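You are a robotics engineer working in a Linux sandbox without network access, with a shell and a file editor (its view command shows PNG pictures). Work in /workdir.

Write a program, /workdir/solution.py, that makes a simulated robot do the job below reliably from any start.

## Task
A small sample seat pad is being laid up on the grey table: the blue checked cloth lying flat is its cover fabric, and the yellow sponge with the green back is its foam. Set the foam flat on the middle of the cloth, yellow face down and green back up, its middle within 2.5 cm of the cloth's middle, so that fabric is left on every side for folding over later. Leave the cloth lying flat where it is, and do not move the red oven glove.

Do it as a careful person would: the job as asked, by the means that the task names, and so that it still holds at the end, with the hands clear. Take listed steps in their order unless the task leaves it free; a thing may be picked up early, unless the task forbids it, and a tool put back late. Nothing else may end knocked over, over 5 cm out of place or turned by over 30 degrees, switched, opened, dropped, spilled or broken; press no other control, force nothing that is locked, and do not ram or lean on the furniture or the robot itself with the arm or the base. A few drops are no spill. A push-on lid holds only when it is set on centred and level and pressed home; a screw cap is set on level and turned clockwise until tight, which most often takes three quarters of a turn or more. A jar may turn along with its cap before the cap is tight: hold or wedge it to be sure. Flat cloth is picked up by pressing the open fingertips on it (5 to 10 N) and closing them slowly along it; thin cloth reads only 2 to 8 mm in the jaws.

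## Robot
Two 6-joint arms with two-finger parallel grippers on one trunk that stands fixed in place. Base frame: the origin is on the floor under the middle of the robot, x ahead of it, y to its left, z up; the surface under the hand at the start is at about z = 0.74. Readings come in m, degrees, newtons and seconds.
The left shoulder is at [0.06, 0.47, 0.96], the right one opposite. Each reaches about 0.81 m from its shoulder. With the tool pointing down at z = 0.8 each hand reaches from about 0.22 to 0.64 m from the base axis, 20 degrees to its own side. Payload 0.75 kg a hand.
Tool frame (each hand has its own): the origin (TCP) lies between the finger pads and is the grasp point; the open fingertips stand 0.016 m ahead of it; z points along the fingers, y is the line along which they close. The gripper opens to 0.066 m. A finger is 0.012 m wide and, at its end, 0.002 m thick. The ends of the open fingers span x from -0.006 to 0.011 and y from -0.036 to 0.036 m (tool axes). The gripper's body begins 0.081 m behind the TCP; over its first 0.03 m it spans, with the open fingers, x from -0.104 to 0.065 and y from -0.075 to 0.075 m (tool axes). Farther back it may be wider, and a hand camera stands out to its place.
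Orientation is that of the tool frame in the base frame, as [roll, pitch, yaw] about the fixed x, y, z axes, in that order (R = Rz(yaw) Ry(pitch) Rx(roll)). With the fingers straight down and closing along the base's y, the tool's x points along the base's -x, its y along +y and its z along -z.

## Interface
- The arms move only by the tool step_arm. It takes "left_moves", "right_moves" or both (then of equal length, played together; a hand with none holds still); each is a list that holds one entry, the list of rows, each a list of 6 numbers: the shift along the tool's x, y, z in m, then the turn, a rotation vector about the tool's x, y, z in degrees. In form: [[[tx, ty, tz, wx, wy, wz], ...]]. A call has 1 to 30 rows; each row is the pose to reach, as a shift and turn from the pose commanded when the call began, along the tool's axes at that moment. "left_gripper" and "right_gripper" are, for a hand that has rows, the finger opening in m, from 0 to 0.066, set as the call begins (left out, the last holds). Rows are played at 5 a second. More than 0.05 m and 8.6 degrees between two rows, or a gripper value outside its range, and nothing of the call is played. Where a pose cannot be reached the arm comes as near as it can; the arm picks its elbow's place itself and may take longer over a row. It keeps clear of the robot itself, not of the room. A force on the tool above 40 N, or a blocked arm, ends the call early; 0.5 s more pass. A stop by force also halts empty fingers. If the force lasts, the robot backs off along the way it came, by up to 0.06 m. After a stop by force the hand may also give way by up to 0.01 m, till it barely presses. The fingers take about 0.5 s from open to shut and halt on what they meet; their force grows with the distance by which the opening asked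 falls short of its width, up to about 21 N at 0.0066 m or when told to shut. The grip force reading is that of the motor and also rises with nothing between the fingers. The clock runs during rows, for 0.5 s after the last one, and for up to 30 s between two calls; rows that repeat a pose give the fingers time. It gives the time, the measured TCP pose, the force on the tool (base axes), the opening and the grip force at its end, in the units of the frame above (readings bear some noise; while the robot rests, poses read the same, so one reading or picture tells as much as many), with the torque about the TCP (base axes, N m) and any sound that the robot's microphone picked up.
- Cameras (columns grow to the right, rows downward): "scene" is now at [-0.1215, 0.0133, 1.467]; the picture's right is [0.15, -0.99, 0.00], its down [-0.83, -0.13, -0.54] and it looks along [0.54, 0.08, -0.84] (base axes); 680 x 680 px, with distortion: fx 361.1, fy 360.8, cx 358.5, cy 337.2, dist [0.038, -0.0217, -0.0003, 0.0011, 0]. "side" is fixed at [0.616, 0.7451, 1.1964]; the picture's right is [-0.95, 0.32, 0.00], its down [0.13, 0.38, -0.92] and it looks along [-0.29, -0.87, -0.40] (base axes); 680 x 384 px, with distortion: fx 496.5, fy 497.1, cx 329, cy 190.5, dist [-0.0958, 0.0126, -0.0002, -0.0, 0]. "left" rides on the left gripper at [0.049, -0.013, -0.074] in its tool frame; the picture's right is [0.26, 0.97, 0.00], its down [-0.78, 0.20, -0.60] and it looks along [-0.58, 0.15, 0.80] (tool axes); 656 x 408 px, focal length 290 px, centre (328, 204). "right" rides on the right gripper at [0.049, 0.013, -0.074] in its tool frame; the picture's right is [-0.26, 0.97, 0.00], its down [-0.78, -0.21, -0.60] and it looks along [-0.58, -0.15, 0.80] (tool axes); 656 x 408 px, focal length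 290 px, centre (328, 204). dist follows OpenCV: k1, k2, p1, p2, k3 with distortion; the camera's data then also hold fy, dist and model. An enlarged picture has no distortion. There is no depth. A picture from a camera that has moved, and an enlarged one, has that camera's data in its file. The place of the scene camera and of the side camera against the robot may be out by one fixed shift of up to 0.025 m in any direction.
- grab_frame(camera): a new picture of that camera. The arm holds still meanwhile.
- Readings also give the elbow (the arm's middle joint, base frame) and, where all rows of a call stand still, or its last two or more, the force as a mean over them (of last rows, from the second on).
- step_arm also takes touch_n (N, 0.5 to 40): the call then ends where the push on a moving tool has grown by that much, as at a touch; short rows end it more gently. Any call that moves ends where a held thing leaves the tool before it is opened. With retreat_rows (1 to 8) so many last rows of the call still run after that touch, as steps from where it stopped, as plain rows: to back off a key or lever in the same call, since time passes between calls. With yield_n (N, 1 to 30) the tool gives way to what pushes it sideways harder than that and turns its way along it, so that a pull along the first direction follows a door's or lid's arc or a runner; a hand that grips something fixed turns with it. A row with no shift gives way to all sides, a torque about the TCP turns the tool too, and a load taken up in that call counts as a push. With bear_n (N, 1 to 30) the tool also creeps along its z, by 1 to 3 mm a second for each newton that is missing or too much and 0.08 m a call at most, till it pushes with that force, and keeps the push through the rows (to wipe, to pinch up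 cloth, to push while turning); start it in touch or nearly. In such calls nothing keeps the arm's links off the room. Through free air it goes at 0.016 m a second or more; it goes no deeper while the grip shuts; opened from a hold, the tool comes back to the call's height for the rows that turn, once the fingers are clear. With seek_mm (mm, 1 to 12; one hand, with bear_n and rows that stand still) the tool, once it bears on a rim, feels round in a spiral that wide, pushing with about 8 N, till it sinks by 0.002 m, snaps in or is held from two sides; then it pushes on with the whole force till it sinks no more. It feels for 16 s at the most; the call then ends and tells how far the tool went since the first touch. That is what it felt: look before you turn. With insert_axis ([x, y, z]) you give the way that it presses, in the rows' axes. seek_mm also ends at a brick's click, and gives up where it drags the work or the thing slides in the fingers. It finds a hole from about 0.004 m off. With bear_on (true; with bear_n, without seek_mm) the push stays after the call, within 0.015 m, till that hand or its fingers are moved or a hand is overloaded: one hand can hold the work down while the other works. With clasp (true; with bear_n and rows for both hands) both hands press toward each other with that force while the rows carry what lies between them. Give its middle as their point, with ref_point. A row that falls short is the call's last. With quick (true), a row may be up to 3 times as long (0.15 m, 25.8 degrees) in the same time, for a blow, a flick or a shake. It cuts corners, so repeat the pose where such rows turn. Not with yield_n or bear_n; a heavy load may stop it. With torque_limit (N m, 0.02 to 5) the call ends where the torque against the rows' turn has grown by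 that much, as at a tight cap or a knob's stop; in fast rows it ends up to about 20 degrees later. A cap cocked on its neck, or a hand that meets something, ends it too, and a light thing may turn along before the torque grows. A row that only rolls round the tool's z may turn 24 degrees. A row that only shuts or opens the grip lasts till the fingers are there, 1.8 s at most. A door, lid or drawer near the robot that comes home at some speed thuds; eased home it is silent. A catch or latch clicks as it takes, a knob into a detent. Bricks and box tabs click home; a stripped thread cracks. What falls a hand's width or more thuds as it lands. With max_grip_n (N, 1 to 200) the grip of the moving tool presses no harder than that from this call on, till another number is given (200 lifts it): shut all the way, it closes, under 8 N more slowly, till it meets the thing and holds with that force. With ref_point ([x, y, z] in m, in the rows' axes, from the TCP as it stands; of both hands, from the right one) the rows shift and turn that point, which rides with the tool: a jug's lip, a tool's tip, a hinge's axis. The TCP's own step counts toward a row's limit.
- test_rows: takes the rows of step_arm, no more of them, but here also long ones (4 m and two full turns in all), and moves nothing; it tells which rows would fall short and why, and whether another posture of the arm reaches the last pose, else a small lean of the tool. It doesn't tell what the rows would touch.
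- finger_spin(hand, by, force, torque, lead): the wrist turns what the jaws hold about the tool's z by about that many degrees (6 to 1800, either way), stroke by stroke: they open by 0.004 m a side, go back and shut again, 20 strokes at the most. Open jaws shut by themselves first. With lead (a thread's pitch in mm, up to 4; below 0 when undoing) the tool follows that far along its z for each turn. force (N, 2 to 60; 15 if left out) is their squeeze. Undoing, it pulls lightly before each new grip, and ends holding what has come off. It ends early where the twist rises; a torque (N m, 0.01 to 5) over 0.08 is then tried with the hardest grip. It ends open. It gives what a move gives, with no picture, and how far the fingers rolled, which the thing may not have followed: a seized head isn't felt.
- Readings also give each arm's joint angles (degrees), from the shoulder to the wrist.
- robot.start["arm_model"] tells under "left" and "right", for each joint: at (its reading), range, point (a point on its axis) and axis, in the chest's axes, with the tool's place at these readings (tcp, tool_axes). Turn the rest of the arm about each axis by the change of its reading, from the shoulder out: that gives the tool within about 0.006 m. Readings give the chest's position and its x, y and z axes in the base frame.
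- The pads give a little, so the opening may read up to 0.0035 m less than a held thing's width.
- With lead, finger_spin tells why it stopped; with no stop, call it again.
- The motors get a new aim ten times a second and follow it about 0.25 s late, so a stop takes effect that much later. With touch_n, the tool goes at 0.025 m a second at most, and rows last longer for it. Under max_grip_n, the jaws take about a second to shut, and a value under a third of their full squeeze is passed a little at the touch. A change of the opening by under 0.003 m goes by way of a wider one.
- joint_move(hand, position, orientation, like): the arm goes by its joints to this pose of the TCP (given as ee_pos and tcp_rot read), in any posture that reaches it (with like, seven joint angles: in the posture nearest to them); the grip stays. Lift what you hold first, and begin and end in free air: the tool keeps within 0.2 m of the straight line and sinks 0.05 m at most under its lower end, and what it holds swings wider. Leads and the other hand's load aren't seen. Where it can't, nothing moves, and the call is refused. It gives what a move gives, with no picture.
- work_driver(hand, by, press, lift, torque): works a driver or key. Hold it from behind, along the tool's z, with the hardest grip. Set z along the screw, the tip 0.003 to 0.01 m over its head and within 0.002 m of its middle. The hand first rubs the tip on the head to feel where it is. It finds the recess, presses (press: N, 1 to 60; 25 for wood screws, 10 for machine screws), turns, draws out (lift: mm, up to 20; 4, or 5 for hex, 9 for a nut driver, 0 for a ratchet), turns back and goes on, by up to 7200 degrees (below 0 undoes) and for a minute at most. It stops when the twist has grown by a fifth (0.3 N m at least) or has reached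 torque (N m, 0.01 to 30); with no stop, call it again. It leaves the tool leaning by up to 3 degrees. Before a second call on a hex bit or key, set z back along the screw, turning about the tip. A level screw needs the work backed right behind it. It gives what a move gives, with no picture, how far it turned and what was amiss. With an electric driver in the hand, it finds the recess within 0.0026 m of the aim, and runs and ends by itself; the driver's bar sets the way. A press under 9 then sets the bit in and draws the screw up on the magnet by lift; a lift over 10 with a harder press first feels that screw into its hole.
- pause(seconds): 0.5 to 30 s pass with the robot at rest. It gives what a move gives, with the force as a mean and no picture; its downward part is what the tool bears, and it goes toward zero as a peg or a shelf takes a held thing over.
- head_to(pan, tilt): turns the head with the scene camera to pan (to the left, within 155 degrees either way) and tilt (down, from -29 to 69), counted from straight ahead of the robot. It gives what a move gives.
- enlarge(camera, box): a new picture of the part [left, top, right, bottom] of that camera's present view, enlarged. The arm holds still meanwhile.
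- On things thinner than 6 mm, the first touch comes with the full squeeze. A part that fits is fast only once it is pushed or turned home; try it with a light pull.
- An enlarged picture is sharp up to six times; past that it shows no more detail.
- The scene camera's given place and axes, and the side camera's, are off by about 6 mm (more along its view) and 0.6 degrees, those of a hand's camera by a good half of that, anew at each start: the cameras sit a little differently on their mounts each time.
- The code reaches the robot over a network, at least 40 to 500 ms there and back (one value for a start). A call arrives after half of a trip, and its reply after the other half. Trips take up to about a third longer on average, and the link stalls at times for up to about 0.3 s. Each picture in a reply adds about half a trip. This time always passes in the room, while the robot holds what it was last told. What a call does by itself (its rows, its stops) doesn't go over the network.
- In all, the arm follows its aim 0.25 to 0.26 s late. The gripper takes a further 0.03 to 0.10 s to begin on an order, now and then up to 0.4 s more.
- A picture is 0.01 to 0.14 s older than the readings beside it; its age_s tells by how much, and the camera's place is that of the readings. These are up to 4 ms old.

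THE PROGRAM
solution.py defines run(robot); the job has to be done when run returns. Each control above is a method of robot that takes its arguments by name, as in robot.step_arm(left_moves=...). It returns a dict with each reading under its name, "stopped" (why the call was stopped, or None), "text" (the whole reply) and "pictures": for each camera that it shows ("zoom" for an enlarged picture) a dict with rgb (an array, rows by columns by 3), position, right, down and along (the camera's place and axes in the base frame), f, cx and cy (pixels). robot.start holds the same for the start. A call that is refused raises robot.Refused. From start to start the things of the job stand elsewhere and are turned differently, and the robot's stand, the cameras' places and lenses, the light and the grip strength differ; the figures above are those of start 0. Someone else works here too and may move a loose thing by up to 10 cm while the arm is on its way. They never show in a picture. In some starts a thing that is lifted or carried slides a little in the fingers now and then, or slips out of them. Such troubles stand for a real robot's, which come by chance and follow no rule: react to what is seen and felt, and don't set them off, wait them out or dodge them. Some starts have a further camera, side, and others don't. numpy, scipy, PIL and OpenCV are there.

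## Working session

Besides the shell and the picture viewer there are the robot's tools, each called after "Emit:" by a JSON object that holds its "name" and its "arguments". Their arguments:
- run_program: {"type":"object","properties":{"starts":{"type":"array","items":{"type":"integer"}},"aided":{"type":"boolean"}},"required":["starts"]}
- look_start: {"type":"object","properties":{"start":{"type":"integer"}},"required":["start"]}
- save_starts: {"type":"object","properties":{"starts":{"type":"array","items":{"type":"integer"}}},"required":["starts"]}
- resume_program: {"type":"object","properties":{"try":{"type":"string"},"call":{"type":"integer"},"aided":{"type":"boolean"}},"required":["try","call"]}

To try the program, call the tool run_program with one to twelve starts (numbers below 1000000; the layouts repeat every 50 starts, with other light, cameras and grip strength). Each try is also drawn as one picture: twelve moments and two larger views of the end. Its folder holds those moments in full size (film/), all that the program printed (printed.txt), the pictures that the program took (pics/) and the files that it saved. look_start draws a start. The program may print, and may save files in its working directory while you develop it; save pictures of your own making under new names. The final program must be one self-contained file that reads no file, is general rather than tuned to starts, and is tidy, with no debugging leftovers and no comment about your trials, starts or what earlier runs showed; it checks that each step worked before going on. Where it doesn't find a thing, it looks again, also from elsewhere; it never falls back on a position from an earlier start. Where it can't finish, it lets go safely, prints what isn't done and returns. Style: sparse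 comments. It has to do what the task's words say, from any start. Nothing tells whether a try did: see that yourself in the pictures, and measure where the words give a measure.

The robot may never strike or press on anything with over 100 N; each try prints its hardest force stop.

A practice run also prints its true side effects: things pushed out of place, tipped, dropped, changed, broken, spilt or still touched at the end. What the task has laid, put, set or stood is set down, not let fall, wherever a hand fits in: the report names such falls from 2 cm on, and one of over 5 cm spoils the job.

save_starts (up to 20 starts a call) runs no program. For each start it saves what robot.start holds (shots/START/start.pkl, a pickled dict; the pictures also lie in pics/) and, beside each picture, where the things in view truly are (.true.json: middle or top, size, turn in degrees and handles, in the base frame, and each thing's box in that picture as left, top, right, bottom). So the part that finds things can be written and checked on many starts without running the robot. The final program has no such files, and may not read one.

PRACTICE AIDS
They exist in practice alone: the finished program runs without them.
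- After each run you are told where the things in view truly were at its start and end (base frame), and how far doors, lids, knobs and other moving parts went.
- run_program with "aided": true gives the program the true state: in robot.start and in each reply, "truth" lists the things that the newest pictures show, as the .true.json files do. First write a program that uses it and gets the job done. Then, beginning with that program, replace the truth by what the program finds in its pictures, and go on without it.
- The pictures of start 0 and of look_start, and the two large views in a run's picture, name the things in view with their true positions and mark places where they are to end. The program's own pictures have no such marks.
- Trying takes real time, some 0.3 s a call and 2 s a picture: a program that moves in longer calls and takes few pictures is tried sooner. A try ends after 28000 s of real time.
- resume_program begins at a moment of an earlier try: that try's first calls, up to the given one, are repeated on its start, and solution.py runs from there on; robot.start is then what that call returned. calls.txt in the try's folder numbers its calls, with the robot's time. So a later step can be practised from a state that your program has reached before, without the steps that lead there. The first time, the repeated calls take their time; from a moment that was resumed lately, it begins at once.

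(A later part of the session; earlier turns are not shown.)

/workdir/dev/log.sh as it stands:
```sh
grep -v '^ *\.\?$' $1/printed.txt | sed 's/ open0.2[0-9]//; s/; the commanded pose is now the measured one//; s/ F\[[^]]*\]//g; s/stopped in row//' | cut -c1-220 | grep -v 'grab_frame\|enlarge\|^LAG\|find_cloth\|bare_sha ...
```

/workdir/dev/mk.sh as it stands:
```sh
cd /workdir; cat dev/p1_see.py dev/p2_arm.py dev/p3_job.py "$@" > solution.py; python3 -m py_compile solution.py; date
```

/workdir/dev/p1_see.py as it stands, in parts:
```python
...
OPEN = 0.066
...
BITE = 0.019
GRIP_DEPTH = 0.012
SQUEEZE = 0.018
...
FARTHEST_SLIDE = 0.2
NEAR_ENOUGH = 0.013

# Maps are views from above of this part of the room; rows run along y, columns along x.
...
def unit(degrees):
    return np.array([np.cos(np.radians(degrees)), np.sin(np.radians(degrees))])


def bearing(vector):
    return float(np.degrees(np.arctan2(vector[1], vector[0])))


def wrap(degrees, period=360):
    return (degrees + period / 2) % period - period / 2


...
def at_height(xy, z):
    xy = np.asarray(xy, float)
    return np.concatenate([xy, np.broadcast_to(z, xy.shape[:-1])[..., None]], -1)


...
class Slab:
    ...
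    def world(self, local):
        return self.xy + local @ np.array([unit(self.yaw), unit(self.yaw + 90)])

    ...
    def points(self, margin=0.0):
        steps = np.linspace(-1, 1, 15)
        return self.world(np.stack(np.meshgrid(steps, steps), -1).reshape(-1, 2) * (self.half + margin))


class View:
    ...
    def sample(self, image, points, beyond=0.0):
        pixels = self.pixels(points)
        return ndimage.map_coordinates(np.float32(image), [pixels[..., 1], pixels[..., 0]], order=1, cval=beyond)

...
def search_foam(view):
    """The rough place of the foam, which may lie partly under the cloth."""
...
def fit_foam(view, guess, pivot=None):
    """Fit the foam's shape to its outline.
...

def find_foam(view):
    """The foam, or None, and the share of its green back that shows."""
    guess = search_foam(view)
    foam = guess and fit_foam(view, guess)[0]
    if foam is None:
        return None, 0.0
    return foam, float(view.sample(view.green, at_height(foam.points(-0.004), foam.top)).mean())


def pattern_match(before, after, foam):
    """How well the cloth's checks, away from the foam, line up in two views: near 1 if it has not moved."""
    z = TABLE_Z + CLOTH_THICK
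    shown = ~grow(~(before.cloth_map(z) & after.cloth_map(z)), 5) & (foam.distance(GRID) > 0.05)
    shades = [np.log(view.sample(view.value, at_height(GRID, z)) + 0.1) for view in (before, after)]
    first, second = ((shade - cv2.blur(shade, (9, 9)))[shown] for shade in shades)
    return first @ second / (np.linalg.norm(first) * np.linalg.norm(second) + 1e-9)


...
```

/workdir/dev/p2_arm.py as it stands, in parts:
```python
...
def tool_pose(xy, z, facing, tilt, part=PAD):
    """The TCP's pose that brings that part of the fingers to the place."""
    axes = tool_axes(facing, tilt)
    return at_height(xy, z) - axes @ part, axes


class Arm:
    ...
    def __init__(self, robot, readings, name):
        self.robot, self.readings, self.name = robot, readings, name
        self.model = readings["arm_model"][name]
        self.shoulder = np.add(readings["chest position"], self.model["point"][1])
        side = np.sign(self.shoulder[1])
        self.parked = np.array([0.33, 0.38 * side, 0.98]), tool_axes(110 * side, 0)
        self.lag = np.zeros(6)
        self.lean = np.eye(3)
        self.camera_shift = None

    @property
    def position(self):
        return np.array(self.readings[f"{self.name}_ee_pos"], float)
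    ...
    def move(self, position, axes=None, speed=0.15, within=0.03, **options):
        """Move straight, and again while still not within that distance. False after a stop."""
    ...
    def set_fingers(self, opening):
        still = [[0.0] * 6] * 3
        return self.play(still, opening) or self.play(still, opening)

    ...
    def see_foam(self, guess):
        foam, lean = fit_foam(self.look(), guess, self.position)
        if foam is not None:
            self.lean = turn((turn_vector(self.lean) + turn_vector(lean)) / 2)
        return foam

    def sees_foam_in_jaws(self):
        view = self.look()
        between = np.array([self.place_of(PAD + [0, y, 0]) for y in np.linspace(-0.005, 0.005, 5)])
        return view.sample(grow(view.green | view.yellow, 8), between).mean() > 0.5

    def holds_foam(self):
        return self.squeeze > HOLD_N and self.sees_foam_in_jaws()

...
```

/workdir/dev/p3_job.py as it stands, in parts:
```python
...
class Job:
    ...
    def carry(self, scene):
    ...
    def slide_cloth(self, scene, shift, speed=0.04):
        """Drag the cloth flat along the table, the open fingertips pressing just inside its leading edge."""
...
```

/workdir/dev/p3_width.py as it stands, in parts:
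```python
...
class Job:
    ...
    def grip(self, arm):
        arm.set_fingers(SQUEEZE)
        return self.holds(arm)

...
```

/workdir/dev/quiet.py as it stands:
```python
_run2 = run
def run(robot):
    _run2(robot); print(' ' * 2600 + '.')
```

```bash
cd /workdir; cat dev/p3_job.py
```

```text
@dataclass
class Scene:
    cloth: Slab
    foam: Slab
    bare: float
    glove: np.ndarray

    @property
    def foam_on_cloth(self):
        return self.bare > 0.8 and self.cloth.distance(self.foam.points()).max() < 0

    @property
    def foam_placed(self):
        return self.foam_on_cloth and np.linalg.norm(self.foam.xy - self.cloth.xy) < NEAR_ENOUGH

    @property
    def foam_free(self):
        """The cloth is neither over the foam nor against its side."""
        gap = self.cloth.distance(self.foam.points()).min()
        return gap > 0 or (self.bare > 0.9 and gap < -0.03) or self.foam_on_cloth

    def glove_gap(self, xy):
        return np.linalg.norm(self.glove[:, None] - np.reshape(xy, (-1, 2)), axis=-1).min(initial=1.0)

    def foam_at(self, xy, yaw):
        return Slab(xy, yaw, FOAM_HALF, TABLE_Z + FOAM_THICK + CLOTH_THICK * (self.cloth.distance(xy) < 0))


@dataclass
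class Grip:
    """A hold across one corner of the foam, which is as wide as the open jaws."""
    arm: Arm
    corner: np.ndarray
    tilt: float

    def pose(self, foam, back=0.0, up=0.0):
        facing = foam.yaw + bearing(self.corner)
        xy = foam.world(self.corner * foam.half) + (back - BITE) * unit(facing)
        return tool_pose(xy, foam.top - GRIP_DEPTH + up, facing, self.tilt)

    def fingertips(self, foam, back=0.0):
        position, axes = self.pose(foam, back)
        return np.array([position + axes @ (TIP + [0, y, 0]) for y in (-OPEN / 2, OPEN / 2)])[:, :2]

    def suits(self, foam, scene, back=0.0, spare=0.02):
        stations = ((0, 0), (back, 0), (back, 0.08))
        return (all(self.arm.reaches(*self.pose(foam, *station), spare) for station in stations)
                and scene.glove_gap([self.fingertips(foam), self.fingertips(foam, back)]) > 0.02)


@dataclass
class Plan:
    cost: float
    grip: Grip
    goal: Slab


def grips(arms):
    return [Grip(*choice) for choice in product(arms, CORNERS, (0, 15, 30))]


def cheapest(plans, foam):
    """The cheapest plan that the robot says it can follow."""
    for plan in sorted(plans, key=lambda plan: plan.cost)[:16]:
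        stations = ((foam, 0.1), (foam, 0), (foam, LIFT), (plan.goal, LIFT), (plan.goal, 0))
        if plan.grip.arm.can_follow([plan.grip.pose(place, up=up) for place, up in stations]):
            return plan
    return None


def carries(scene, arms, foam, xy, spare=0.02):
    plans = []
    for grip, quarter in product(grips(arms), range(0, 360, 90)):
        goal = scene.foam_at(xy, scene.cloth.yaw + quarter)
        twist = abs(wrap(goal.yaw - foam.yaw))
        if twist < 100 and grip.suits(foam, scene, spare=spare) and grip.suits(goal, scene):
            stretch = np.linalg.norm(grip.pose(goal)[0] - grip.arm.shoulder)
            plans.append(Plan(grip.tilt + 0.4 * twist + 100 * stretch, grip, goal))
    return plans


def plan_carry(scene, arms):
    """Straight to the cloth's middle if one hand can, else to a free spot from which the other hand can."""
    cloth, foam = scene.cloth, scene.foam
    plan = cheapest(carries(scene, arms, foam, cloth.xy), foam)
    on_table = cv2.convexHull(np.float32(np.vstack([cloth.points(), foam.points()])))
    spots = sorted(GRID[::10, ::10].reshape(-1, 2), key=lambda spot: np.linalg.norm(spot - BOTH_HANDS))
    for spot, (giver, taker) in product(spots, permutations(arms)):
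        if plan:
            return plan
        if cv2.pointPolygonTest(on_table, spot, True) > 0.03 and abs(cloth.distance(spot)) > 0.075:
            plan = cheapest([first for first in carries(scene, [giver], foam, spot)
                             if scene.glove_gap(first.goal.points()) > 0.03
                             and carries(scene, [taker], first.goal, cloth.xy, spare=0.04)], foam)
    raise Unfinished("no hand can bring the foam to the cloth's middle")


def plan_draw(scene, arms):
    """The shortest way to slide the foam clear of the cloth, by a corner that the cloth leaves free."""
    cloth, foam = scene.cloth, scene.foam
    plans = []
    for way in cloth.yaw + np.arange(-90, 91, 45):
        pull = next(d for d in np.arange(0.03, 1, 0.005) if cloth.distance(foam.points() + d * unit(way)).min() > 0.03)
        goal = replace(foam, xy=foam.xy + pull * unit(way))
        if scene.glove_gap(np.linspace(foam.xy, goal.xy, 10)[3:]) < 0.05:
            continue
        for grip in grips(arms):
            room = cloth.distance(grip.fingertips(foam)).min() + 0.0003 * grip.tilt
            if room > 0 and grip.suits(foam, scene, back=0.04) and grip.suits(goal, scene):
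                plans.append(Plan(100 * pull + 0.1 * grip.tilt - 1000 * min(room, 0.01), grip, goal))
    return cheapest(plans, foam)


class Job:
    def __init__(self, robot):
        self.robot = robot
        self.readings = dict(robot.start)
        self.arms = [Arm(robot, self.readings, name) for name in ("left", "right")]
        self.cloth_home = None

    def park(self):
        for arm in self.arms:
            arm.rise(CLEAR_Z)
        for _ in range(2):
            away = [arm for arm in self.arms if np.linalg.norm(arm.position - arm.parked[0]) > 0.04]
            if not away:
                return
            moves = {arm.name: arm.rows(*arm.parked, 0.2) for arm in away}
            count = max(map(len, moves.values()))
            self.readings.update(self.robot.step_arm(
                **{f"{name}_moves": [rows + rows[-1:] * (count - len(rows))] for name, rows in moves.items()},
                **{f"{name}_gripper": OPEN for name in moves}))

    def overview(self):
        return View(self.robot.grab_frame(camera="scene")["pictures"]["scene"])

    def close_up(self, overview, *things):
        points = np.vstack([thing.points(0.02) for thing in things if thing])
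        pixels = overview.pixels(at_height(points, TABLE_Z + 0.01))
        box = np.clip([pixels.min(0) - 15, pixels.max(0) + 15], 0, overview.rgb.shape[1::-1])
        return View(self.robot.enlarge(camera="scene", box=box.astype(int).ravel().tolist())["pictures"]["zoom"])

    def survey(self):
        """Look at the table with the hands out of the way, turning the head until cloth and foam are seen."""
        self.park()
        scene = None
        for pan in (None, 35, -35, 0):
            if pan is not None:
                self.readings.update(self.robot.head_to(pan=pan, tilt=55))
            view = self.overview()
            cloth = find_cloth(view)
            if cloth is None or not view.takes_in(at_height(cloth.points(0.02), cloth.top)):
                continue
            glove = GRID[view.map(view.red, TABLE_Z + 0.02)][::5]
            view = self.close_up(view, cloth, search_foam(view))
            scene = Scene(find_cloth(view) or cloth, *find_foam(view), glove)
            if scene.foam_on_cloth:
                scene.foam = fit_foam(view, scene.foam_at(scene.foam.xy, scene.foam.yaw))[0] or scene.foam
            if scene.foam:
                return scene
        if scene is None:
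            raise Unfinished("the cloth was not found")
        for arm in self.arms:
            if scene.foam is None:
                scene.foam, scene.bare = find_foam(arm.look())
        return scene

    def pick(self, grip, foam, stations):
        """Close in by the hand camera through stations (back, up) and grip.

        Returns the foam as that arm saw it, or None if it has moved off or was missed.
        """
        arm = grip.arm
        for index, station in enumerate(stations):
            if not arm.move(*grip.pose(foam, *station), speed=0.08 if index else 0.2):
                return None
            seen = arm.see_foam(foam)
            if seen is None or np.linalg.norm(seen.xy - foam.xy) > (0.015 if index else 0.055):
                return None
            foam = seen
        if arm.move(*grip.pose(foam), speed=0.05, within=0.005) and arm.sees_foam_in_jaws():
            arm.set_fingers(SQUEEZE)
            if arm.holds_foam():
                return foam
            arm.set_fingers(OPEN)
        arm.move(*grip.pose(foam, *stations[-1]), speed=0.08)
        return None

    def carry(self, scene):
        if scene.bare < 0.7:
            raise Unfinished("the foam does not lie with its green back up")
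        plan = plan_carry(scene, self.arms)
        grip, arm = plan.grip, plan.grip.arm
        foam = self.pick(grip, scene.foam, [(0.0007 * grip.tilt, 0.1), (0.004, 0.04)])
        if foam is None:
            return
        goal = plan.goal.moved_like(scene.foam, foam)
        over_glove = scene.glove_gap(np.linspace(scene.foam.xy, plan.goal.xy, 20)) < 0.06
        high = min(foam.top, goal.top) + LIFT + (0.01 * over_glove if self.cloth_home is None else 0.02)
        if (arm.bring(*grip.pose(foam, up=high - foam.top), 0.06)
                and arm.bring(*grip.pose(goal, up=high - goal.top), 0.1)):
            arm.bring(*grip.pose(goal), 0.04)
        arm.let_go(grip.pose(goal)[0][2])

    def draw_out(self, scene, plan):
        """Slide the foam from under the cloth, watching that the cloth stays behind."""
        grip, arm = plan.grip, plan.grip.arm
        foam = self.pick(grip, scene.foam, [(0.05, 0.09), (0.04, 0.03), (0.03, 0.002)])
        if foam is None:
            return
        pull = plan.goal.xy - scene.foam.xy
        overview, views = self.overview(), []
        for distance in (0.008, 0.022, np.linalg.norm(pull)):
            if len(views) == 2 and pattern_match(*views, scene.foam) < 0.4:
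                arm.bring(*grip.pose(foam), 0.04)
                raise Unfinished("the foam is caught in the cloth")
            if not arm.bring(*grip.pose(replace(foam, xy=foam.xy + distance * unit(bearing(pull))), up=0.002), 0.04):
                break
            views.append(self.close_up(overview, scene.cloth))
        arm.let_go(grip.pose(foam)[0][2])

    def slide_cloth(self, scene, shift, speed=0.04):
        """Drag the cloth flat along the table, the open fingertips pressing just inside its leading edge."""
        cloth, way = scene.cloth, bearing(shift)
        line = cloth.xy + np.arange(0, 0.25, CELL)[:, None] * unit(way)
        spot = line[cloth.distance(line) < -HEM][-1]
        nearest = sorted(self.arms, key=lambda arm: np.linalg.norm(arm.shoulder[:2] - spot - shift / 2))
        for arm, tilt, facing in product(nearest, (0, 15, -15), (way, way + 180)):
            poses = [tool_pose(xy, TABLE_Z + up, facing, tilt, TIP)
                     for xy, up in ((spot, 0.09), (spot, 0), (spot + shift, 0), (spot + shift, 0.09))]
            if all(arm.reaches(*pose) for pose in poses) and arm.can_follow(poses):
                break
        else:
            raise Unfinished("the cloth's edge is out of reach")
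        if scene.glove_gap(np.linspace(spot, spot + shift, 10)) < 0.05:
            raise Unfinished("the glove is in the cloth's way")
        if not arm.move(*poses[0], speed=0.2):
            return
        seen = GRID[arm.look().cloth_map(cloth.top)] - spot
        ahead = seen[abs(seen @ unit(way + 90)) < OPEN / 2] @ unit(way)
        if not -0.03 < ahead.max(initial=-1) < 0.08:
            return
        spot = spot + (ahead.max() - HEM) * unit(way)
        if arm.move(*tool_pose(spot, TABLE_Z + 0.016, facing, tilt, TIP), speed=0.08) and arm.press(PRESS_N):
            arm.play(arm.rows(arm.position + at_height(shift, 0.0), arm.axes, speed), bear_n=PRESS_N)

    def free_foam(self, scene):
        """Draw the foam out if enough of it shows, else slide the cloth aside so that more does."""
        cloth, foam = scene.cloth, scene.foam
        if self.cloth_home is None:
            self.cloth_home = cloth.xy
        plan = scene.bare > 0.25 and plan_draw(scene, self.arms)
        if plan:
            self.draw_out(scene, plan)
            return
        if foam:
            across = cloth.local(foam.points())[:, 1]
            distance = max(cloth.half[1] + 0.055 - abs(across).max(), 0.03)
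        else:
            across, distance = cloth.local(scene.glove)[:, 1], 0.09
        shift = -np.copysign(distance, across.sum()) * unit(cloth.yaw + 90)
        if np.linalg.norm(cloth.xy + shift - self.cloth_home) > FARTHEST_SLIDE:
            raise Unfinished("the foam did not come out from under the cloth" if foam else "the foam was not found")
        # A brisk pull leaves the light foam behind.
        self.slide_cloth(scene, shift, speed=0.24)

    def cloth_displaced(self, scene):
        return self.cloth_home is not None and np.linalg.norm(self.cloth_home - scene.cloth.xy) > NEAR_ENOUGH

    def work(self):
        for _ in range(12):
            scene = self.survey()
            if scene.foam is None or not scene.foam_free:
                self.free_foam(scene)
            elif not scene.foam_placed:
                self.carry(scene)
            elif self.cloth_displaced(scene):
                self.slide_cloth(scene, self.cloth_home - scene.cloth.xy)
            elif (scene.cloth.half < 0.9 * CLOTH_HALF).any():
                raise Unfinished("the foam is on the cloth, but the cloth does not lie flat")
            else:
                return
        raise Unfinished("the foam and the cloth did not come to lie in their places")

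    def give_up(self):
        for arm in self.arms:
            if arm.opening < OPEN - 0.005:
                arm.let_go(TABLE_Z + FOAM_THICK - GRIP_DEPTH + PAD[2])
        self.park()
        if self.cloth_home is not None:
            scene = self.survey()
            if self.cloth_displaced(scene):
                self.slide_cloth(scene, self.cloth_home - scene.cloth.xy)
                self.park()


def run(robot):
    job = Job(robot)
    try:
        job.work()
        print("Done: the foam lies on the middle of the cloth.")
    except (Unfinished, robot.Refused) as reason:
        print(f"Not done: {reason}.")
        try:
            job.give_up()
        except (Unfinished, robot.Refused) as trouble:
            print(f"Not tidied up: {trouble}.")
```

```bash
cd /workdir; sh dev/log.sh runs/017_start75 | sed -n 1,70p; ls runs/017_start75 runs/017_start75/pics | head -60
```

```text
  #1 t3.0 l n11 p[0.3288,0.3802,0.9767] r[-179.5,-0.5,110.1] w0.0658 g0.1 r n11 p[0.3294,-0.3804,0.9794] r[179.4,0.8,-110.0] w0.0662 g0.0 C[0.332,0.192,0.752] top0.779 
  #4 head_to C[0.332,0.192,0.752] top0.779 
  #7 head_to C[0.332,0.192,0.752] top0.779 
  #10 head_to C[0.332,0.192,0.752] top0.779 
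  = camera_shift [0.0016 0.0003 0.0017]
  = camera_shift None
SURVEY cloth [0.3092 0.1956] 45.9 [159. 110.] rel None bare 0.0 true False  C[0.332, 0.192, 0.752] top0.779
>> slide_cloth (Job Scene [ 0.0646 -0.0626])
  #15 test_rows every row is in reach C[0.332,0.192,0.752] top0.779 
  #16 t15.9 l n9 p[0.3727,0.1389,0.8413] r[179.3,-0.6,135.8] w0.0658 g0.1 C[0.332,0.192,0.752] top0.779 
     move err mm [ 0.3  4.5 -4.7]
  #18 t18.3 l n6 p[0.3839,0.1192,0.773] r[-179.8,-0.1,135.8] w0.0658 g0.0 C[0.332,0.192,0.752] top0.779 
     move err mm [-1.2 -2.9  1. ]
  #19 t21.4 l n12 p[0.387,0.1159,0.7609] r[-179.8,0.8,135.8] w0.0658 g0.0 C[0.333,0.19,0.751] top0.782 
  = press True
  #20 t22.7 l n3 p[0.4513,0.0562,0.7608] r[-179.8,0.7,135.9] w0.0658 g0.1 C[0.391,0.129,0.746] top0.782 
  = slide_cloth None
  #21 t24.4 l n5 p[0.4511,0.0591,0.8472] r[-179.9,-0.5,136.3] w0.0658 g0.1 C[0.393,0.128,0.746] top0.782 
     move err mm [ -0.2   2.9 -12.8]
  #22 t27.3 l n11 p[0.3289,0.3782,0.9832] r[179.6,1.5,109.7] w0.0658 g0.0 C[0.393,0.128,0.746] top0.782 
SURVEY cloth [0.366  0.1327] 49.0 [155. 115.] rel [-111.9   99.4] bare 0.82 true [-105.   93.   10.]  | S[0.288, 0.221, 0.756] yaw138 top0.772 C[0.393, 0.128, 0.746] top0.782
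  #25 test_rows left hand would fall short: row 4,5 (row 4: the arm would meet the robot's body; short by 0.015 m and 0.0 degrees; no clear posture reaches the last  | S[0.288,0.221,0.756] yaw138 top0.772 C[0.393,0.128,0
  #26 test_rows left hand would fall short: row 4,5 (row 4: the arm would meet the robot's body; short by 0.034 m and 0.0 degrees; no clear posture reaches the last  | S[0.288,0.221,0.756] yaw138 top0.772 C[0.393,0.128,0
  #27 test_rows left hand would fall short: row 2,4,5 (row 2: the arm would meet the robot's body; short by 0.026 m and 0.0 degrees; no clear posture reaches the la | S[0.288,0.221,0.756] yaw138 top0.772 C[0.393,0.128,0.
  #28 test_rows every row is in reach | S[0.288,0.221,0.756] yaw138 top0.772 C[0.393,0.128,0.746] top0.782 
PLAN plan_draw ('left', -176, 0, array([0.2495, 0.2969]), 0, -4) cpu 0.0
>> draw_out (Job Scene Plan)
>> pick (Job Grip <[0.254 0.232] yaw139.2 top0.7720> list)
  #29 t33.1 l n12 p[0.1721,0.2423,0.8555] r[179.2,0.1,-176.5] w0.0658 g0.0 | S[0.288,0.221,0.756] yaw138 top0.772 C[0.393,0.128,0.746] top0.782 
     move err mm [ 2.1  5.7 -0.5]
  = fit_foam (<[0.2934 0.2253] yaw139.9 top0.7715> rv[-0.8 -1.6  0. ])
  #31 t34.8 l n6 p[0.175,0.2404,0.8517] r[179.2,0.1,-176.4] w0.0658 g0.1 | S[0.288,0.221,0.756] yaw138 top0.772 C[0.393,0.128,0.746] top0.782 
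  #32 t35.9 l n6 p[0.1761,0.24,0.8513] r[179.3,0.1,-176.4] w0.0658 g0.0 | S[0.288,0.221,0.756] yaw138 top0.772 C[0.393,0.128,0.746] top0.782 
  #33 t37.0 l n6 p[0.1763,0.2396,0.8514] r[179.4,0.1,-176.4] w0.0658 g0.0 | S[0.288,0.221,0.756] yaw138 top0.772 C[0.393,0.128,0.746] top0.782 
     move err mm [-43.    9.9  55.9]
  = pick None
  = draw_out None
  #34 t40.1 l n12 p[0.3285,0.3818,0.9751] r[-178.6,-0.4,110.0] w0.0658 g0.1 | S[0.288,0.221,0.756] yaw138 top0.772 C[0.393,0.128,0.746] top0.782 
SURVEY cloth [0.366  0.1327] 49.0 [155. 115.] rel [-112.2   99.1] bare 0.82 true [-105.   93.   10.]  | S[0.288, 0.221, 0.756] yaw138 top0.772 C[0.393, 0.128, 0.746] top0.782
  #37 test_rows left hand would fall short: row 4,5 (row 4: the arm would meet the robot's body; short by 0.011 m and 0.0 degrees; no clear posture reaches the last  | S[0.288,0.221,0.756] yaw138 top0.772 C[0.393,0.128,0
  #38 test_rows left hand would fall short: row 4,5 (row 4: the arm would meet the robot's body; short by 0.031 m and 0.0 degrees; no clear posture reaches the last  | S[0.288,0.221,0.756] yaw138 top0.772 C[0.393,0.128,0
  #39 test_rows left hand would fall short: row 2,4,5 (row 2: the arm would meet the robot's body; short by 0.012 m and 0.0 degrees; no clear posture reaches the la | S[0.288,0.221,0.756] yaw138 top0.772 C[0.393,0.128,0.
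  #40 test_rows every row is in reach | S[0.288,0.221,0.756] yaw138 top0.772 C[0.393,0.128,0.746] top0.782 
PLAN plan_draw ('left', -175, 0, array([0.2493, 0.2966]), 0, -4) cpu 0.0
>> draw_out (Job Scene Plan)
>> pick (Job Grip <[0.2537 0.2318] yaw139.5 top0.7720> list)
  #41 t45.8 l n12 p[0.1713,0.2384,0.8571] r[178.9,-0.2,-175.5] w0.0658 g0.1 | S[0.288,0.221,0.756] yaw138 top0.772 C[0.393,0.128,0.746] top0.782 
     move err mm [1.6 2.5 1.1]
  = fit_foam (<[0.2927 0.2249] yaw139.8 top0.7709> rv[-0.9 -1.3  0. ])
  #43 t47.6 l n6 p[0.1755,0.2373,0.8508] r[178.8,-0.2,-175.3] w0.0658 g0.1 | S[0.288,0.221,0.756] yaw138 top0.772 C[0.393,0.128,0.746] top0.782 
  #44 t48.7 l n6 p[0.1758,0.2368,0.8506] r[178.8,-0.2,-175.3] w0.0658 g0.0 | S[0.288,0.221,0.756] yaw138 top0.772 C[0.393,0.128,0.746] top0.782 
  #45 t49.8 l n6 p[0.1762,0.2365,0.8509] r[178.8,-0.2,-175.3] w0.0658 g0.1 | S[0.288,0.221,0.756] yaw138 top0.772 C[0.393,0.128,0.746] top0.782 
     move err mm [-42.4   7.   56. ]
  = pick None
  = draw_out None
  #46 t52.9 l n12 p[0.3292,0.3822,0.9767] r[-178.5,-0.4,109.9] w0.0658 g0.2 | S[0.288,0.221,0.756] yaw138 top0.772 C[0.393,0.128,0.746] top0.782 
SURVEY cloth [0.366  0.1327] 48.9 [155. 115.] rel [-111.8   99.5] bare 0.82 true [-105.   93.   10.]  | S[0.288, 0.221, 0.756] yaw138 top0.772 C[0.393, 0.128, 0.746] top0.782
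  #49 test_rows left hand would fall short: row 4,5 (row 4: the arm would meet the robot's body; short by 0.01 m and 0.0 degrees; no clear posture reaches the last p | S[0.288,0.221,0.756] yaw138 top0.772 C[0.393,0.128,0
  #50 test_rows left hand would fall short: row 4,5 (row 4: the arm would meet the robot's body; short by 0.029 m and 0.0 degrees; no clear posture reaches the last  | S[0.288,0.221,0.756] yaw138 top0.772 C[0.393,0.128,0
  #51 test_rows left hand would fall short: row 2,4,5 (row 2: the arm would meet the robot's body; short by 0.014 m and 0.0 degrees; no clear posture reaches the la | S[0.288,0.221,0.756] yaw138 top0.772 C[0.393,0.128,0.
  #52 test_rows every row is in reach | S[0.288,0.221,0.756] yaw138 top0.772 C[0.393,0.128,0.746] top0.782 
PLAN plan_draw ('left', -176, 0, array([0.2497, 0.2971]), 0, -4) cpu 0.0
>> draw_out (Job Scene Plan)
>> pick (Job Grip <[0.2542 0.2322] yaw138.6 top0.7720> list)
  #53 t58.7 l n12 p[0.1712,0.2407,0.8555] r[178.7,-0.5,-176.4] w0.0658 g0.0 | S[0.288,0.221,0.756] yaw138 top0.772 C[0.393,0.128,0.746] top0.782 
     move err mm [ 0.9  3.  -0.5]
  = fit_foam (<[0.2929 0.2249] yaw139.8 top0.7711> rv[-0.7 -1.4  0. ])
  #55 t60.4 l n6 p[0.1753,0.2377,0.8509] r[178.7,-0.5,-176.2] w0.0658 g0.1 | S[0.288,0.221,0.756] yaw138 top0.772 C[0.393,0.128,0.746] top0.782 
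  #56 t61.5 l n6 p[0.1756,0.2374,0.8509] r[178.7,-0.5,-176.1] w0.0658 g0.0 | S[0.288,0.221,0.756] yaw138 top0.772 C[0.393,0.128,0.746] top0.782 
  #57 t62.7 l n6 p[0.1759,0.2372,0.8512] r[178.8,-0.5,-176.1] w0.0658 g0.1 | S[0.288,0.221,0.756] yaw138 top0.772 C[0.393,0.128,0.746] top0.782 
runs/017_start75:
c002_scene.pkl
c003_scene.pkl
c005_scene.pkl
c006_scene.pkl
c008_scene.pkl
c009_scene.pkl
c011_scene.pkl
c012_scene.pkl
c013_left.pkl
c014_right.pkl
c017_left.pkl
c023_scene.pkl
c024_scene.pkl
c030_left.pkl
c035_scene.pkl
c036_scene.pkl
c042_left.pkl
c047_scene.pkl
c048_scene.pkl
c054_left.pkl
c059_scene.pkl
c060_scene.pkl
c066_left.pkl
c071_scene.pkl
c072_scene.pkl
c078_left.pkl
c083_scene.pkl
c084_scene.pkl
c090_left.pkl
c095_scene.pkl
c096_scene.pkl
c102_left.pkl
c107_scene.pkl
c108_scene.pkl
c114_left.pkl
c119_scene.pkl
c120_scene.pkl
c126_left.pkl
c131_scene.pkl
c132_scene.pkl
c138_left.pkl
c143_scene.pkl
c144_scene.pkl
c150_left.pkl
c155_scene.pkl
c156_scene.pkl
c159_left.pkl
calls.txt
film
film.png
pics
printed.txt
solution.py

runs/017_start75/pics:
000_left.json
000_left.png
000_right.json
000_right.png
```

```bash
cd /workdir; sh dev/log.sh runs/017_start46 | awk '/>> slide_cloth/{c++} c>=3' | head -40; sed -n 29,36p runs/017_start75/calls.txt | cut -c1-400
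```

```text
>> slide_cloth (Job Scene [0.0012 0.0628])
  #75 test_rows every row is in reach | S[0.432,-0.146,0.761] yaw93 top0.777 C[0.42,-0.161,0.743] top0.767 
  #76 t93.2 r n10 p[0.4187,-0.078,0.8415] r[-178.5,12.3,-90.9] w0.0658 g0.1 | S[0.432,-0.146,0.761] yaw93 top0.777 C[0.42,-0.161,0.743] top0.767 
     move err mm [ 1.3 -6.6 -5. ]
  #78 t95.4 r n6 p[0.418,-0.0716,0.7714] r[-178.2,13.1,-90.8] w0.0658 g0.0 | S[0.432,-0.146,0.761] yaw93 top0.777 C[0.42,-0.161,0.743] top0.767 
     move err mm [ 0.6  1.2 -1.1]
  #79 t98.5 r n12 p[0.4176,-0.069,0.7582] r[-178.3,13.3,-91.1] w0.0658 g0.1 | S[0.433,-0.143,0.76] yaw93 top0.776 C[0.421,-0.159,0.743] top0.768 
  = press True
  #80 t101.0 r n9 p[0.4243,-0.0033,0.758] r[-177.5,13.5,-90.9] w0.0657 g0.0 | S[0.423,-0.089,0.76] yaw77 top0.776 C[0.407,-0.103,0.744] top0.77 
  = slide_cloth None
  #81 t102.7 r n5 p[0.4214,-0.0033,0.8466] r[-178.0,12.8,-90.7] w0.0658 g0.1 | S[0.423,-0.089,0.76] yaw77 top0.776 C[0.406,-0.103,0.744] top0.771 
     move err mm [ -2.9   0.  -13.4]
  #82 t105.8 r n12 p[0.3293,-0.378,0.9842] r[-177.3,0.3,-109.7] w0.0658 g0.0 | S[0.423,-0.089,0.76] yaw77 top0.776 C[0.406,-0.103,0.744] top0.771 
SURVEY cloth [ 0.4041 -0.1019] -13.7 [162. 113.] rel [ 7.2 13.6] bare 1.0 true [17. 14. 16.]  | S[0.423, -0.089, 0.76] yaw77 top0.776 C[0.406, -0.103, 0.744] top0.771
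>> carry (Job Scene)
  #85 test_rows every row is in reach | S[0.423,-0.089,0.76] yaw77 top0.776 C[0.406,-0.103,0.744] top0.771 
PLAN plan_carry ('right', -148, 0, array([ 0.4041, -0.1019]), -1, 51) cpu 0.0
>> pick (Job Grip <[ 0.4113 -0.0884] yaw77.5 top0.7780> list)
  #86 t110.2 r n9 p[0.3882,-0.1207,0.8664] r[-176.9,-0.4,-147.9] w0.0658 g0.1 | S[0.423,-0.089,0.76] yaw77 top0.776 C[0.406,-0.103,0.744] top0.771 
     move err mm [-0.7 -5.3 -5.6]
  = fit_foam (<[ 0.4267 -0.0917] yaw74.0 top0.7724> rv[2.3 1.4 0. ])
  #88 t112.3 r n5 p[0.3979,-0.1182,0.8076] r[-177.5,0.4,-150.9] w0.0658 g0.0 | S[0.423,-0.089,0.76] yaw77 top0.776 C[0.406,-0.103,0.744] top0.771 
     move err mm [-1.2  1.1  1.2]
  = fit_foam (<[ 0.4245 -0.0912] yaw73.7 top0.7733> rv[2.3 2.1 0. ])
  #90 t114.9 r n6 p[0.4029,-0.1161,0.7668] r[-177.1,0.9,-151.3] w0.0658 g0.0 | S[0.423,-0.089,0.76] yaw77 top0.776 C[0.406,-0.103,0.744] top0.771 
     move err mm [ 2.5  0.6 -0.5]
  = sees_foam_in_jaws True
  #92 t117.0 r n3 p[0.4033,-0.1155,0.7668] r[-177.2,1.0,-151.3] w0.0193 g9.3 | S[0.423,-0.09,0.76] yaw75 top0.777 C[0.407,-0.103,0.744] top0.771 
  = sees_foam_in_jaws True
  = holds_foam True
  = pick <[ 0.4245 -0.0912] yaw73.7 top0.7733>
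  #94 t119.2 r n6 p[0.3978,-0.119,0.8223] r[-177.2,0.2,-151.4] w0.0196 g8.0 | S[0.416,-0.094,0.808] yaw76 top0.834 C[0.406,-0.103,0.744] top0.77 
     move err mm [-2.6 -2.3 -3. ]
  = sees_foam_in_jaws True
  = holds_foam True
  #96 t120.5 r n2 p[0.3927,-0.1285,0.8253] r[-177.1,0.5,-152.0] w0.0196 g8.3 | S[0.411,-0.104,0.811] yaw74 top0.837 C[0.406,-0.103,0.744] top0.77 
     move err mm [0.  1.3 0. ]
  = sees_foam_in_jaws True
  = holds_foam True
  #98 t123.3 r n9 p[0.3938,-0.1298,0.7706] r[-177.3,1.0,-152.5] w0.0196 g8.5 | S[0.414,-0.105,0.762] yaw74 top0.782 C[0.407,-0.103,0.744] top0.771 
29 33.1 s step_arm
30 33.3 s grab_frame
31 34.8 s step_arm
32 35.9 s step_arm
33 37.0 s step_arm
34 40.1 s step_arm
35 40.3 s grab_frame
36 41.0 s enlarge
```

View /workdir/runs/017_start46/film.png

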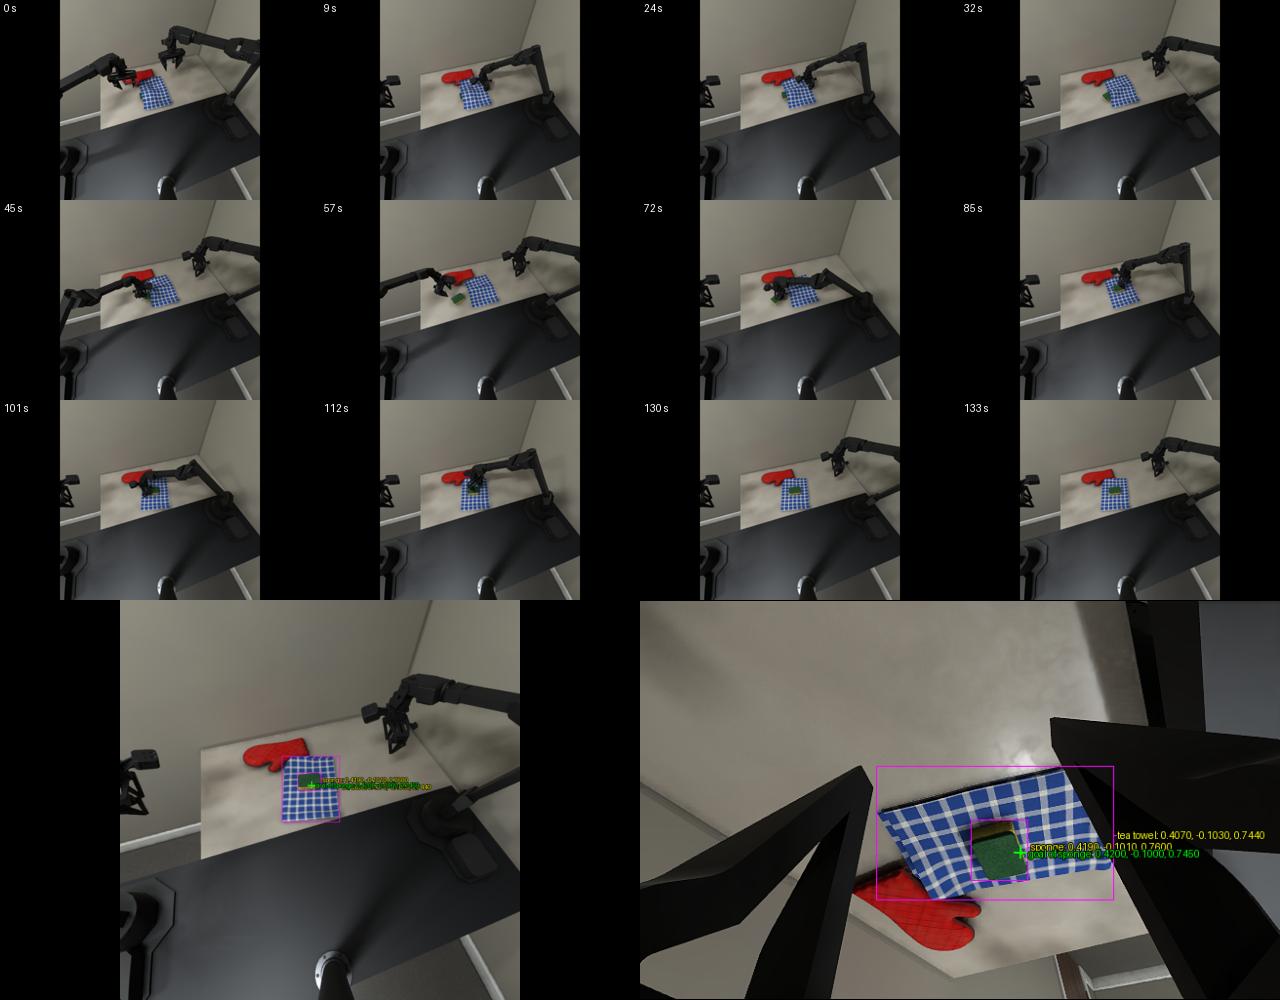

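```bash
cd /workdir; python3 - <<'E'
import re
p='dev/p3_job.py'; s=open(p).read()
s=s.replace('''    def pose(self, foam, back=0.0, up=0.0):
        facing = foam.yaw + bearing(self.corner)
        xy = foam.world(self.corner * foam.half) + (back - BITE) * unit(facing)
        return tool_pose(xy, foam.top - GRIP_DEPTH + up, facing, self.tilt)
''','''    def facing(self, foam):
        return foam.yaw + bearing(self.corner)

    def misses(self, foam):
        return sum(abs(wrap(self.facing(foam) - facing)) < 20 for facing in self.arm.missed)

    def pose(self, foam, back=0.0, up=0.0):
        xy = foam.world(self.corner * foam.half) + (back - BITE) * unit(self.facing(foam))
        return tool_pose(xy, foam.top - GRIP_DEPTH + up, self.facing(foam), self.tilt)
''')
s=s.replace('''    """The cheapest plan that the robot says it can follow."""
    for plan in sorted(plans, key=lambda plan: plan.cost)[:16]:''','''    """The cheapest plan that the robot says it can follow; a grip costs more each time it has missed."""
    for plan in sorted(plans, key=lambda plan: plan.cost + 15 * plan.grip.misses(foam) ** 2)[:16]:''')
old=s[s.index('    def pick(self'):s.index('    def carry(self')]
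new='''    def approach(self, grip, foam, stations):
        """Close in by the hand camera through stations (back, up).

        Returns the foam as that arm sees it, or None if it has moved off.
        """
        arm = grip.arm
        for index, station in enumerate(stations):
            if not arm.move(*grip.pose(foam, *station), speed=0.08 if index else 0.2):
                return None
            seen = arm.see_foam(foam)
            off = np.linalg.norm(seen.xy - foam.xy) if seen else np.inf
            if off > (0.015 if index else 0.055):
                return None
            foam = seen
            if off > 0.02:
                arm.move(*grip.pose(foam, *station))
        return foam

    def pick(self, grip, foam, stations):
        arm = grip.arm
        seen = self.approach(grip, foam, stations)
        if seen:
            if arm.move(*grip.pose(seen), speed=0.05, within=0.005) and arm.sees_foam_in_jaws():
                arm.set_fingers(SQUEEZE)
                if arm.holds_foam():
                    return seen
                arm.set_fingers(OPEN)
            arm.move(*grip.pose(seen, *stations[-1]), speed=0.08)
        arm.missed.append(grip.facing(foam))
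        return None

'''
s=s.replace(old,new)
s=s.replace('''        return self.cloth_home is not None and np.linalg.norm(self.cloth_home - scene.cloth.xy) > NEAR_ENOUGH
''','''        return self.cloth_home is not None and np.linalg.norm(self.cloth_home - scene.cloth.xy) > CLOTH_NEAR_ENOUGH

    def slide_cloth_home(self, scene):
        shift = self.cloth_home - scene.cloth.xy
        self.slide_cloth(scene, shift + SLACK * unit(bearing(shift)))
''')
s=s.replace("self.slide_cloth(scene, self.cloth_home - scene.cloth.xy)","self.slide_cloth_home(scene)")
open(p,'w').write(s)
p='dev/p2_arm.py'; s=open(p).read()
s=s.replace('''        self.camera_shift = None

''','''        self.camera_shift = None
        self.missed = []

''',1)
open(p,'w').write(s)
p='dev/p1_see.py'; s=open(p).read()
s=s.replace("NEAR_ENOUGH = 0.013\n","SLACK = 0.006\nNEAR_ENOUGH = 0.013\nCLOTH_NEAR_ENOUGH = 0.016\n")
old=s[s.index('def find_foam('):s.index('def pattern_match')]
new='''def find_foam(view):
    """The foam, or None, and the share of its green back that shows."""
    guess = search_foam(view)
    if guess is None:
        return None, 0.0
    fitted = fit_foam(view, guess)[0]
    foam = fitted or guess
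    back = at_height(foam.points(-0.004), foam.top)
    if fitted is None and view.sample(view.green | view.yellow, back).mean() < 0.6:
        return None, 0.0
    return foam, float(view.sample(view.green, back).mean())


'''
s=s.replace(old,new)
open(p,'w').write(s)
E
sh dev/mk.sh dev/spy.py dev/spy2.py dev/quiet.py
```

```text
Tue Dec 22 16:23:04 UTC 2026
```

Emit:
{"name": "run_program", "arguments": {"starts": [200,201,203,204,205,209,211,212,213,215,217,219]}}

```text
start 200: the program ran to its end; ended at 36 s after 25 calls; force stops 0; side effects: none; picture: runs/018_start200/film.png
truly, at the start (base frame, m): sponge middle [0.299, 0.03, 0.756]; staff table top [0.43, -0.225, 0.74], turned 90.0 degrees; tea towel middle [0.37, -0.152, 0.743], its own corners [[0.537, -0.266, 0.741], [0.535, -0.261, 0.743], [0.529, -0.262, 0.744], [0.524, -0.262, 0.746]], 26% lying open; oven glove middle [0.568, 0.08, 0.754], turned 90.0 degrees
truly, at the end (base frame, m): sponge middle [0.369, -0.145, 0.76]; staff table top [0.43, -0.225, 0.74], turned 90.0 degrees; tea towel middle [0.37, -0.152, 0.743], its own corners [[0.537, -0.266, 0.741], [0.535, -0.261, 0.743], [0.529, -0.262, 0.744], [0.524, -0.262, 0.746]], 26% lying open
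                                                                                                                                                                                                                                                                                                                                                                                                                                                                                                                                                                                                                                                                                                                                                                                                                                                                                                                                                                                                                                                                                                                                                                                                                                                                                                                                                                                                                                                                                                                                                                                                                                                                                                                                                                                                                                                                                                                                                                                                                                                                                                                                                                                                                                                                                                                                                                                                                                                                                                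                                                                                                  .

start 201: the program ran to its end; ended at 32 s after 25 calls; force stops 0; side effects: none; picture: runs/018_start201/film.png
truly, at the start (base frame, m): sponge middle [0.411, 0.243, 0.756]; staff table top [0.43, -0.175, 0.74], turned 90.0 degrees; tea towel middle [0.37, -0.102, 0.743], its own corners [[0.537, -0.216, 0.741], [0.535, -0.211, 0.743], [0.528, -0.212, 0.744], [0.524, -0.212, 0.746]], 26% lying open; oven glove middle [0.568, 0.125, 0.754], turned 90.0 degrees
truly, at the end (base frame, m): sponge middle [0.372, -0.099, 0.76]; staff table top [0.43, -0.175, 0.74], turned 90.0 degrees; tea towel middle [0.37, -0.102, 0.743], its own corners [[0.537, -0.216, 0.741], [0.535, -0.211, 0.743], [0.528, -0.212, 0.744], [0.524, -0.212, 0.746]], 26% lying open; oven glove middle [0.568, 0.125, 0.754], turned 90.0 degrees
                                                                                                                                                                                                                                                                                                                                                                                                                                                                                                                                                                                                                                                                                                                                                                                                                                                                                                                                                                                                                                                                                                                                                                                                                                                                                                                                                                                                                                                                                         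                                                                                                                                                                                                                                                                                                                                                                                                                                                                                                                                                                                                                                                                                                                                                                                                                                                                                                                                                                                                                                                                                                         .

start 203: the program ran to its end; ended at 36 s after 26 calls; force stops 0; side effects: none; picture: runs/018_start203/film.png
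truly, at the start (base frame, m): sponge middle [0.345, 0.314, 0.756]; staff table top [0.43, -0.125, 0.74], turned 90.0 degrees; tea towel middle [0.37, -0.052, 0.743], its own corners [[0.537, -0.166, 0.741], [0.535, -0.161, 0.743], [0.528, -0.162, 0.744], [0.524, -0.162, 0.746]], 26% lying open; oven glove middle [0.535, 0.229, 0.754], turned 90.0 degrees
truly, at the end (base frame, m): sponge middle [0.372, -0.038, 0.76]; staff table top [0.43, -0.125, 0.74], turned 90.0 degrees; oven glove middle [0.535, 0.229, 0.754], turned 90.0 degrees; tea towel middle [0.37, -0.052, 0.743], its own corners [[0.537, -0.166, 0.741], [0.535, -0.161, 0.743], [0.528, -0.162, 0.744], [0.524, -0.162, 0.746]], 26% lying open
                                                                                                                                                                                                                                                                                                                                                                                                                                                                                                                                                                                                                                                                                                                                                                                                                                                                                                                                                                                                                                                                                                                                                                                                                                                                                                                                                                                                                                                                                                                                                                                                                                                                                                                                          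                                                                                                                                                                                                                                                                                                                                                                                                                                                                                                                                                                                                                                                                                                                                                                                                                                                        .

start 204: the program ran to its end; ended at 31 s after 24 calls; force stops 0; side effects: none; picture: runs/018_start204/film.png
truly, at the start (base frame, m): sponge middle [0.392, 0.197, 0.756]; staff table top [0.48, -0.125, 0.74], turned 90.0 degrees; tea towel middle [0.42, -0.052, 0.743], its own corners [[0.587, -0.166, 0.741], [0.585, -0.161, 0.743], [0.578, -0.162, 0.744], [0.574, -0.162, 0.746]], 26% lying open; oven glove middle [0.618, 0.288, 0.754], turned 90.0 degrees
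truly, at the end (base frame, m): sponge middle [0.423, -0.043, 0.76]; staff table top [0.48, -0.125, 0.74], turned 90.0 degrees; oven glove middle [0.618, 0.288, 0.754], turned 90.0 degrees; tea towel middle [0.42, -0.052, 0.743], its own corners [[0.587, -0.166, 0.741], [0.585, -0.161, 0.743], [0.578, -0.162, 0.744], [0.574, -0.162, 0.746]], 26% lying open
                                                                                                                                                                                                                                                                                                                                                                                                                                                                                                                                                                                                                                                                                                                                                                                                                                                                                                                                                                                                                                                                                                                                                                                                                                                                                                                                                                                                                                                                                                                                                                                                                                                                                                                                                                                                                                                                                                                                                                                                                                                                                                                      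                                                                                                                                                                                                                                                                                                                                                                                                                                                                            .

start 205: the program ran to its end; ended at 65 s after 54 calls; force stops 0; side effects: none; picture: runs/018_start205/film.png
truly, at the start (base frame, m): sponge middle [0.297, 0.104, 0.756]; staff table top [0.53, -0.175, 0.74], turned 90.0 degrees; oven glove middle [0.514, 0.179, 0.754], turned 90.0 degrees; tea towel middle [0.47, -0.102, 0.743], its own corners [[0.637, -0.216, 0.741], [0.635, -0.211, 0.743], [0.628, -0.212, 0.744], [0.624, -0.212, 0.746]], 26% lying open
truly, at the end (base frame, m): sponge middle [0.481, -0.099, 0.76]; staff table top [0.53, -0.175, 0.74], turned 90.0 degrees; oven glove middle [0.514, 0.179, 0.754], turned 90.0 degrees; tea towel middle [0.472, -0.1, 0.743], its own corners [[0.637, -0.215, 0.741], [0.635, -0.211, 0.743], [0.629, -0.212, 0.744], [0.624, -0.212, 0.746]], 26% lying open
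                                                                                                                                                                                                                                                                                                                                                                                                                                                                                                                                                                                                                                                                                                                                                                                                                                                                                                                                                                                                                                                                                                                                                                                                                                                                                                                                                                                                                                                                                                                                                                                                                                                                                                                                                                                                                                                                                                                                                                                                                                                                                                                                                                                                                                                                                                                                                                                                                                                                                                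                                                                                                  .

start 209: the program ran to its end; ended at 35 s after 24 calls; force stops 0; side effects: none; picture: runs/018_start209/film.png
truly, at the start (base frame, m): sponge middle [0.32, 0.162, 0.756]; staff table top [0.48, -0.225, 0.74], turned 90.0 degrees; tea towel middle [0.42, -0.152, 0.743], its own corners [[0.587, -0.266, 0.741], [0.585, -0.261, 0.743], [0.578, -0.262, 0.744], [0.574, -0.262, 0.746]], 26% lying open; oven glove middle [0.674, 0.129, 0.754], turned 90.0 degrees
truly, at the end (base frame, m): sponge middle [0.428, -0.148, 0.76]; staff table top [0.48, -0.225, 0.74], turned 90.0 degrees; tea towel middle [0.42, -0.152, 0.743], its own corners [[0.587, -0.266, 0.741], [0.585, -0.261, 0.743], [0.578, -0.262, 0.744], [0.574, -0.262, 0.746]], 26% lying open
                                                                                                                                                                                                                                                                                                                                                                                                                                                                                                                                                                                                                                                                                                                                                                                                                                                                                                                                                                                                                                                                                                                                                                                                                                                                                                                                                                                                                                                                                                                                                        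                                                                                                                                                                                                                                                                                                                                                                                                                                                                                                                                                                                                                                                                                                                                                                                                                                                                                                                                                                                                                                          .

start 211: the program ran to its end; ended at 39 s after 25 calls; force stops 0; side effects: none; picture: runs/018_start211/film.png
truly, at the start (base frame, m): sponge middle [0.31, 0.154, 0.756]; staff table top [0.43, -0.175, 0.74], turned 90.0 degrees; tea towel middle [0.373, -0.1, 0.744], its own corners [[0.539, -0.213, 0.741], [0.537, -0.209, 0.743], [0.532, -0.21, 0.744], [0.527, -0.21, 0.746]], 26% lying open; oven glove middle [0.568, 0.051, 0.754], turned 90.0 degrees
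truly, at the end (base frame, m): sponge middle [0.364, -0.092, 0.76]; staff table top [0.43, -0.175, 0.74], turned 90.0 degrees; tea towel middle [0.373, -0.1, 0.744], its own corners [[0.539, -0.213, 0.741], [0.537, -0.209, 0.743], [0.532, -0.21, 0.744], [0.527, -0.21, 0.746]], 26% lying open
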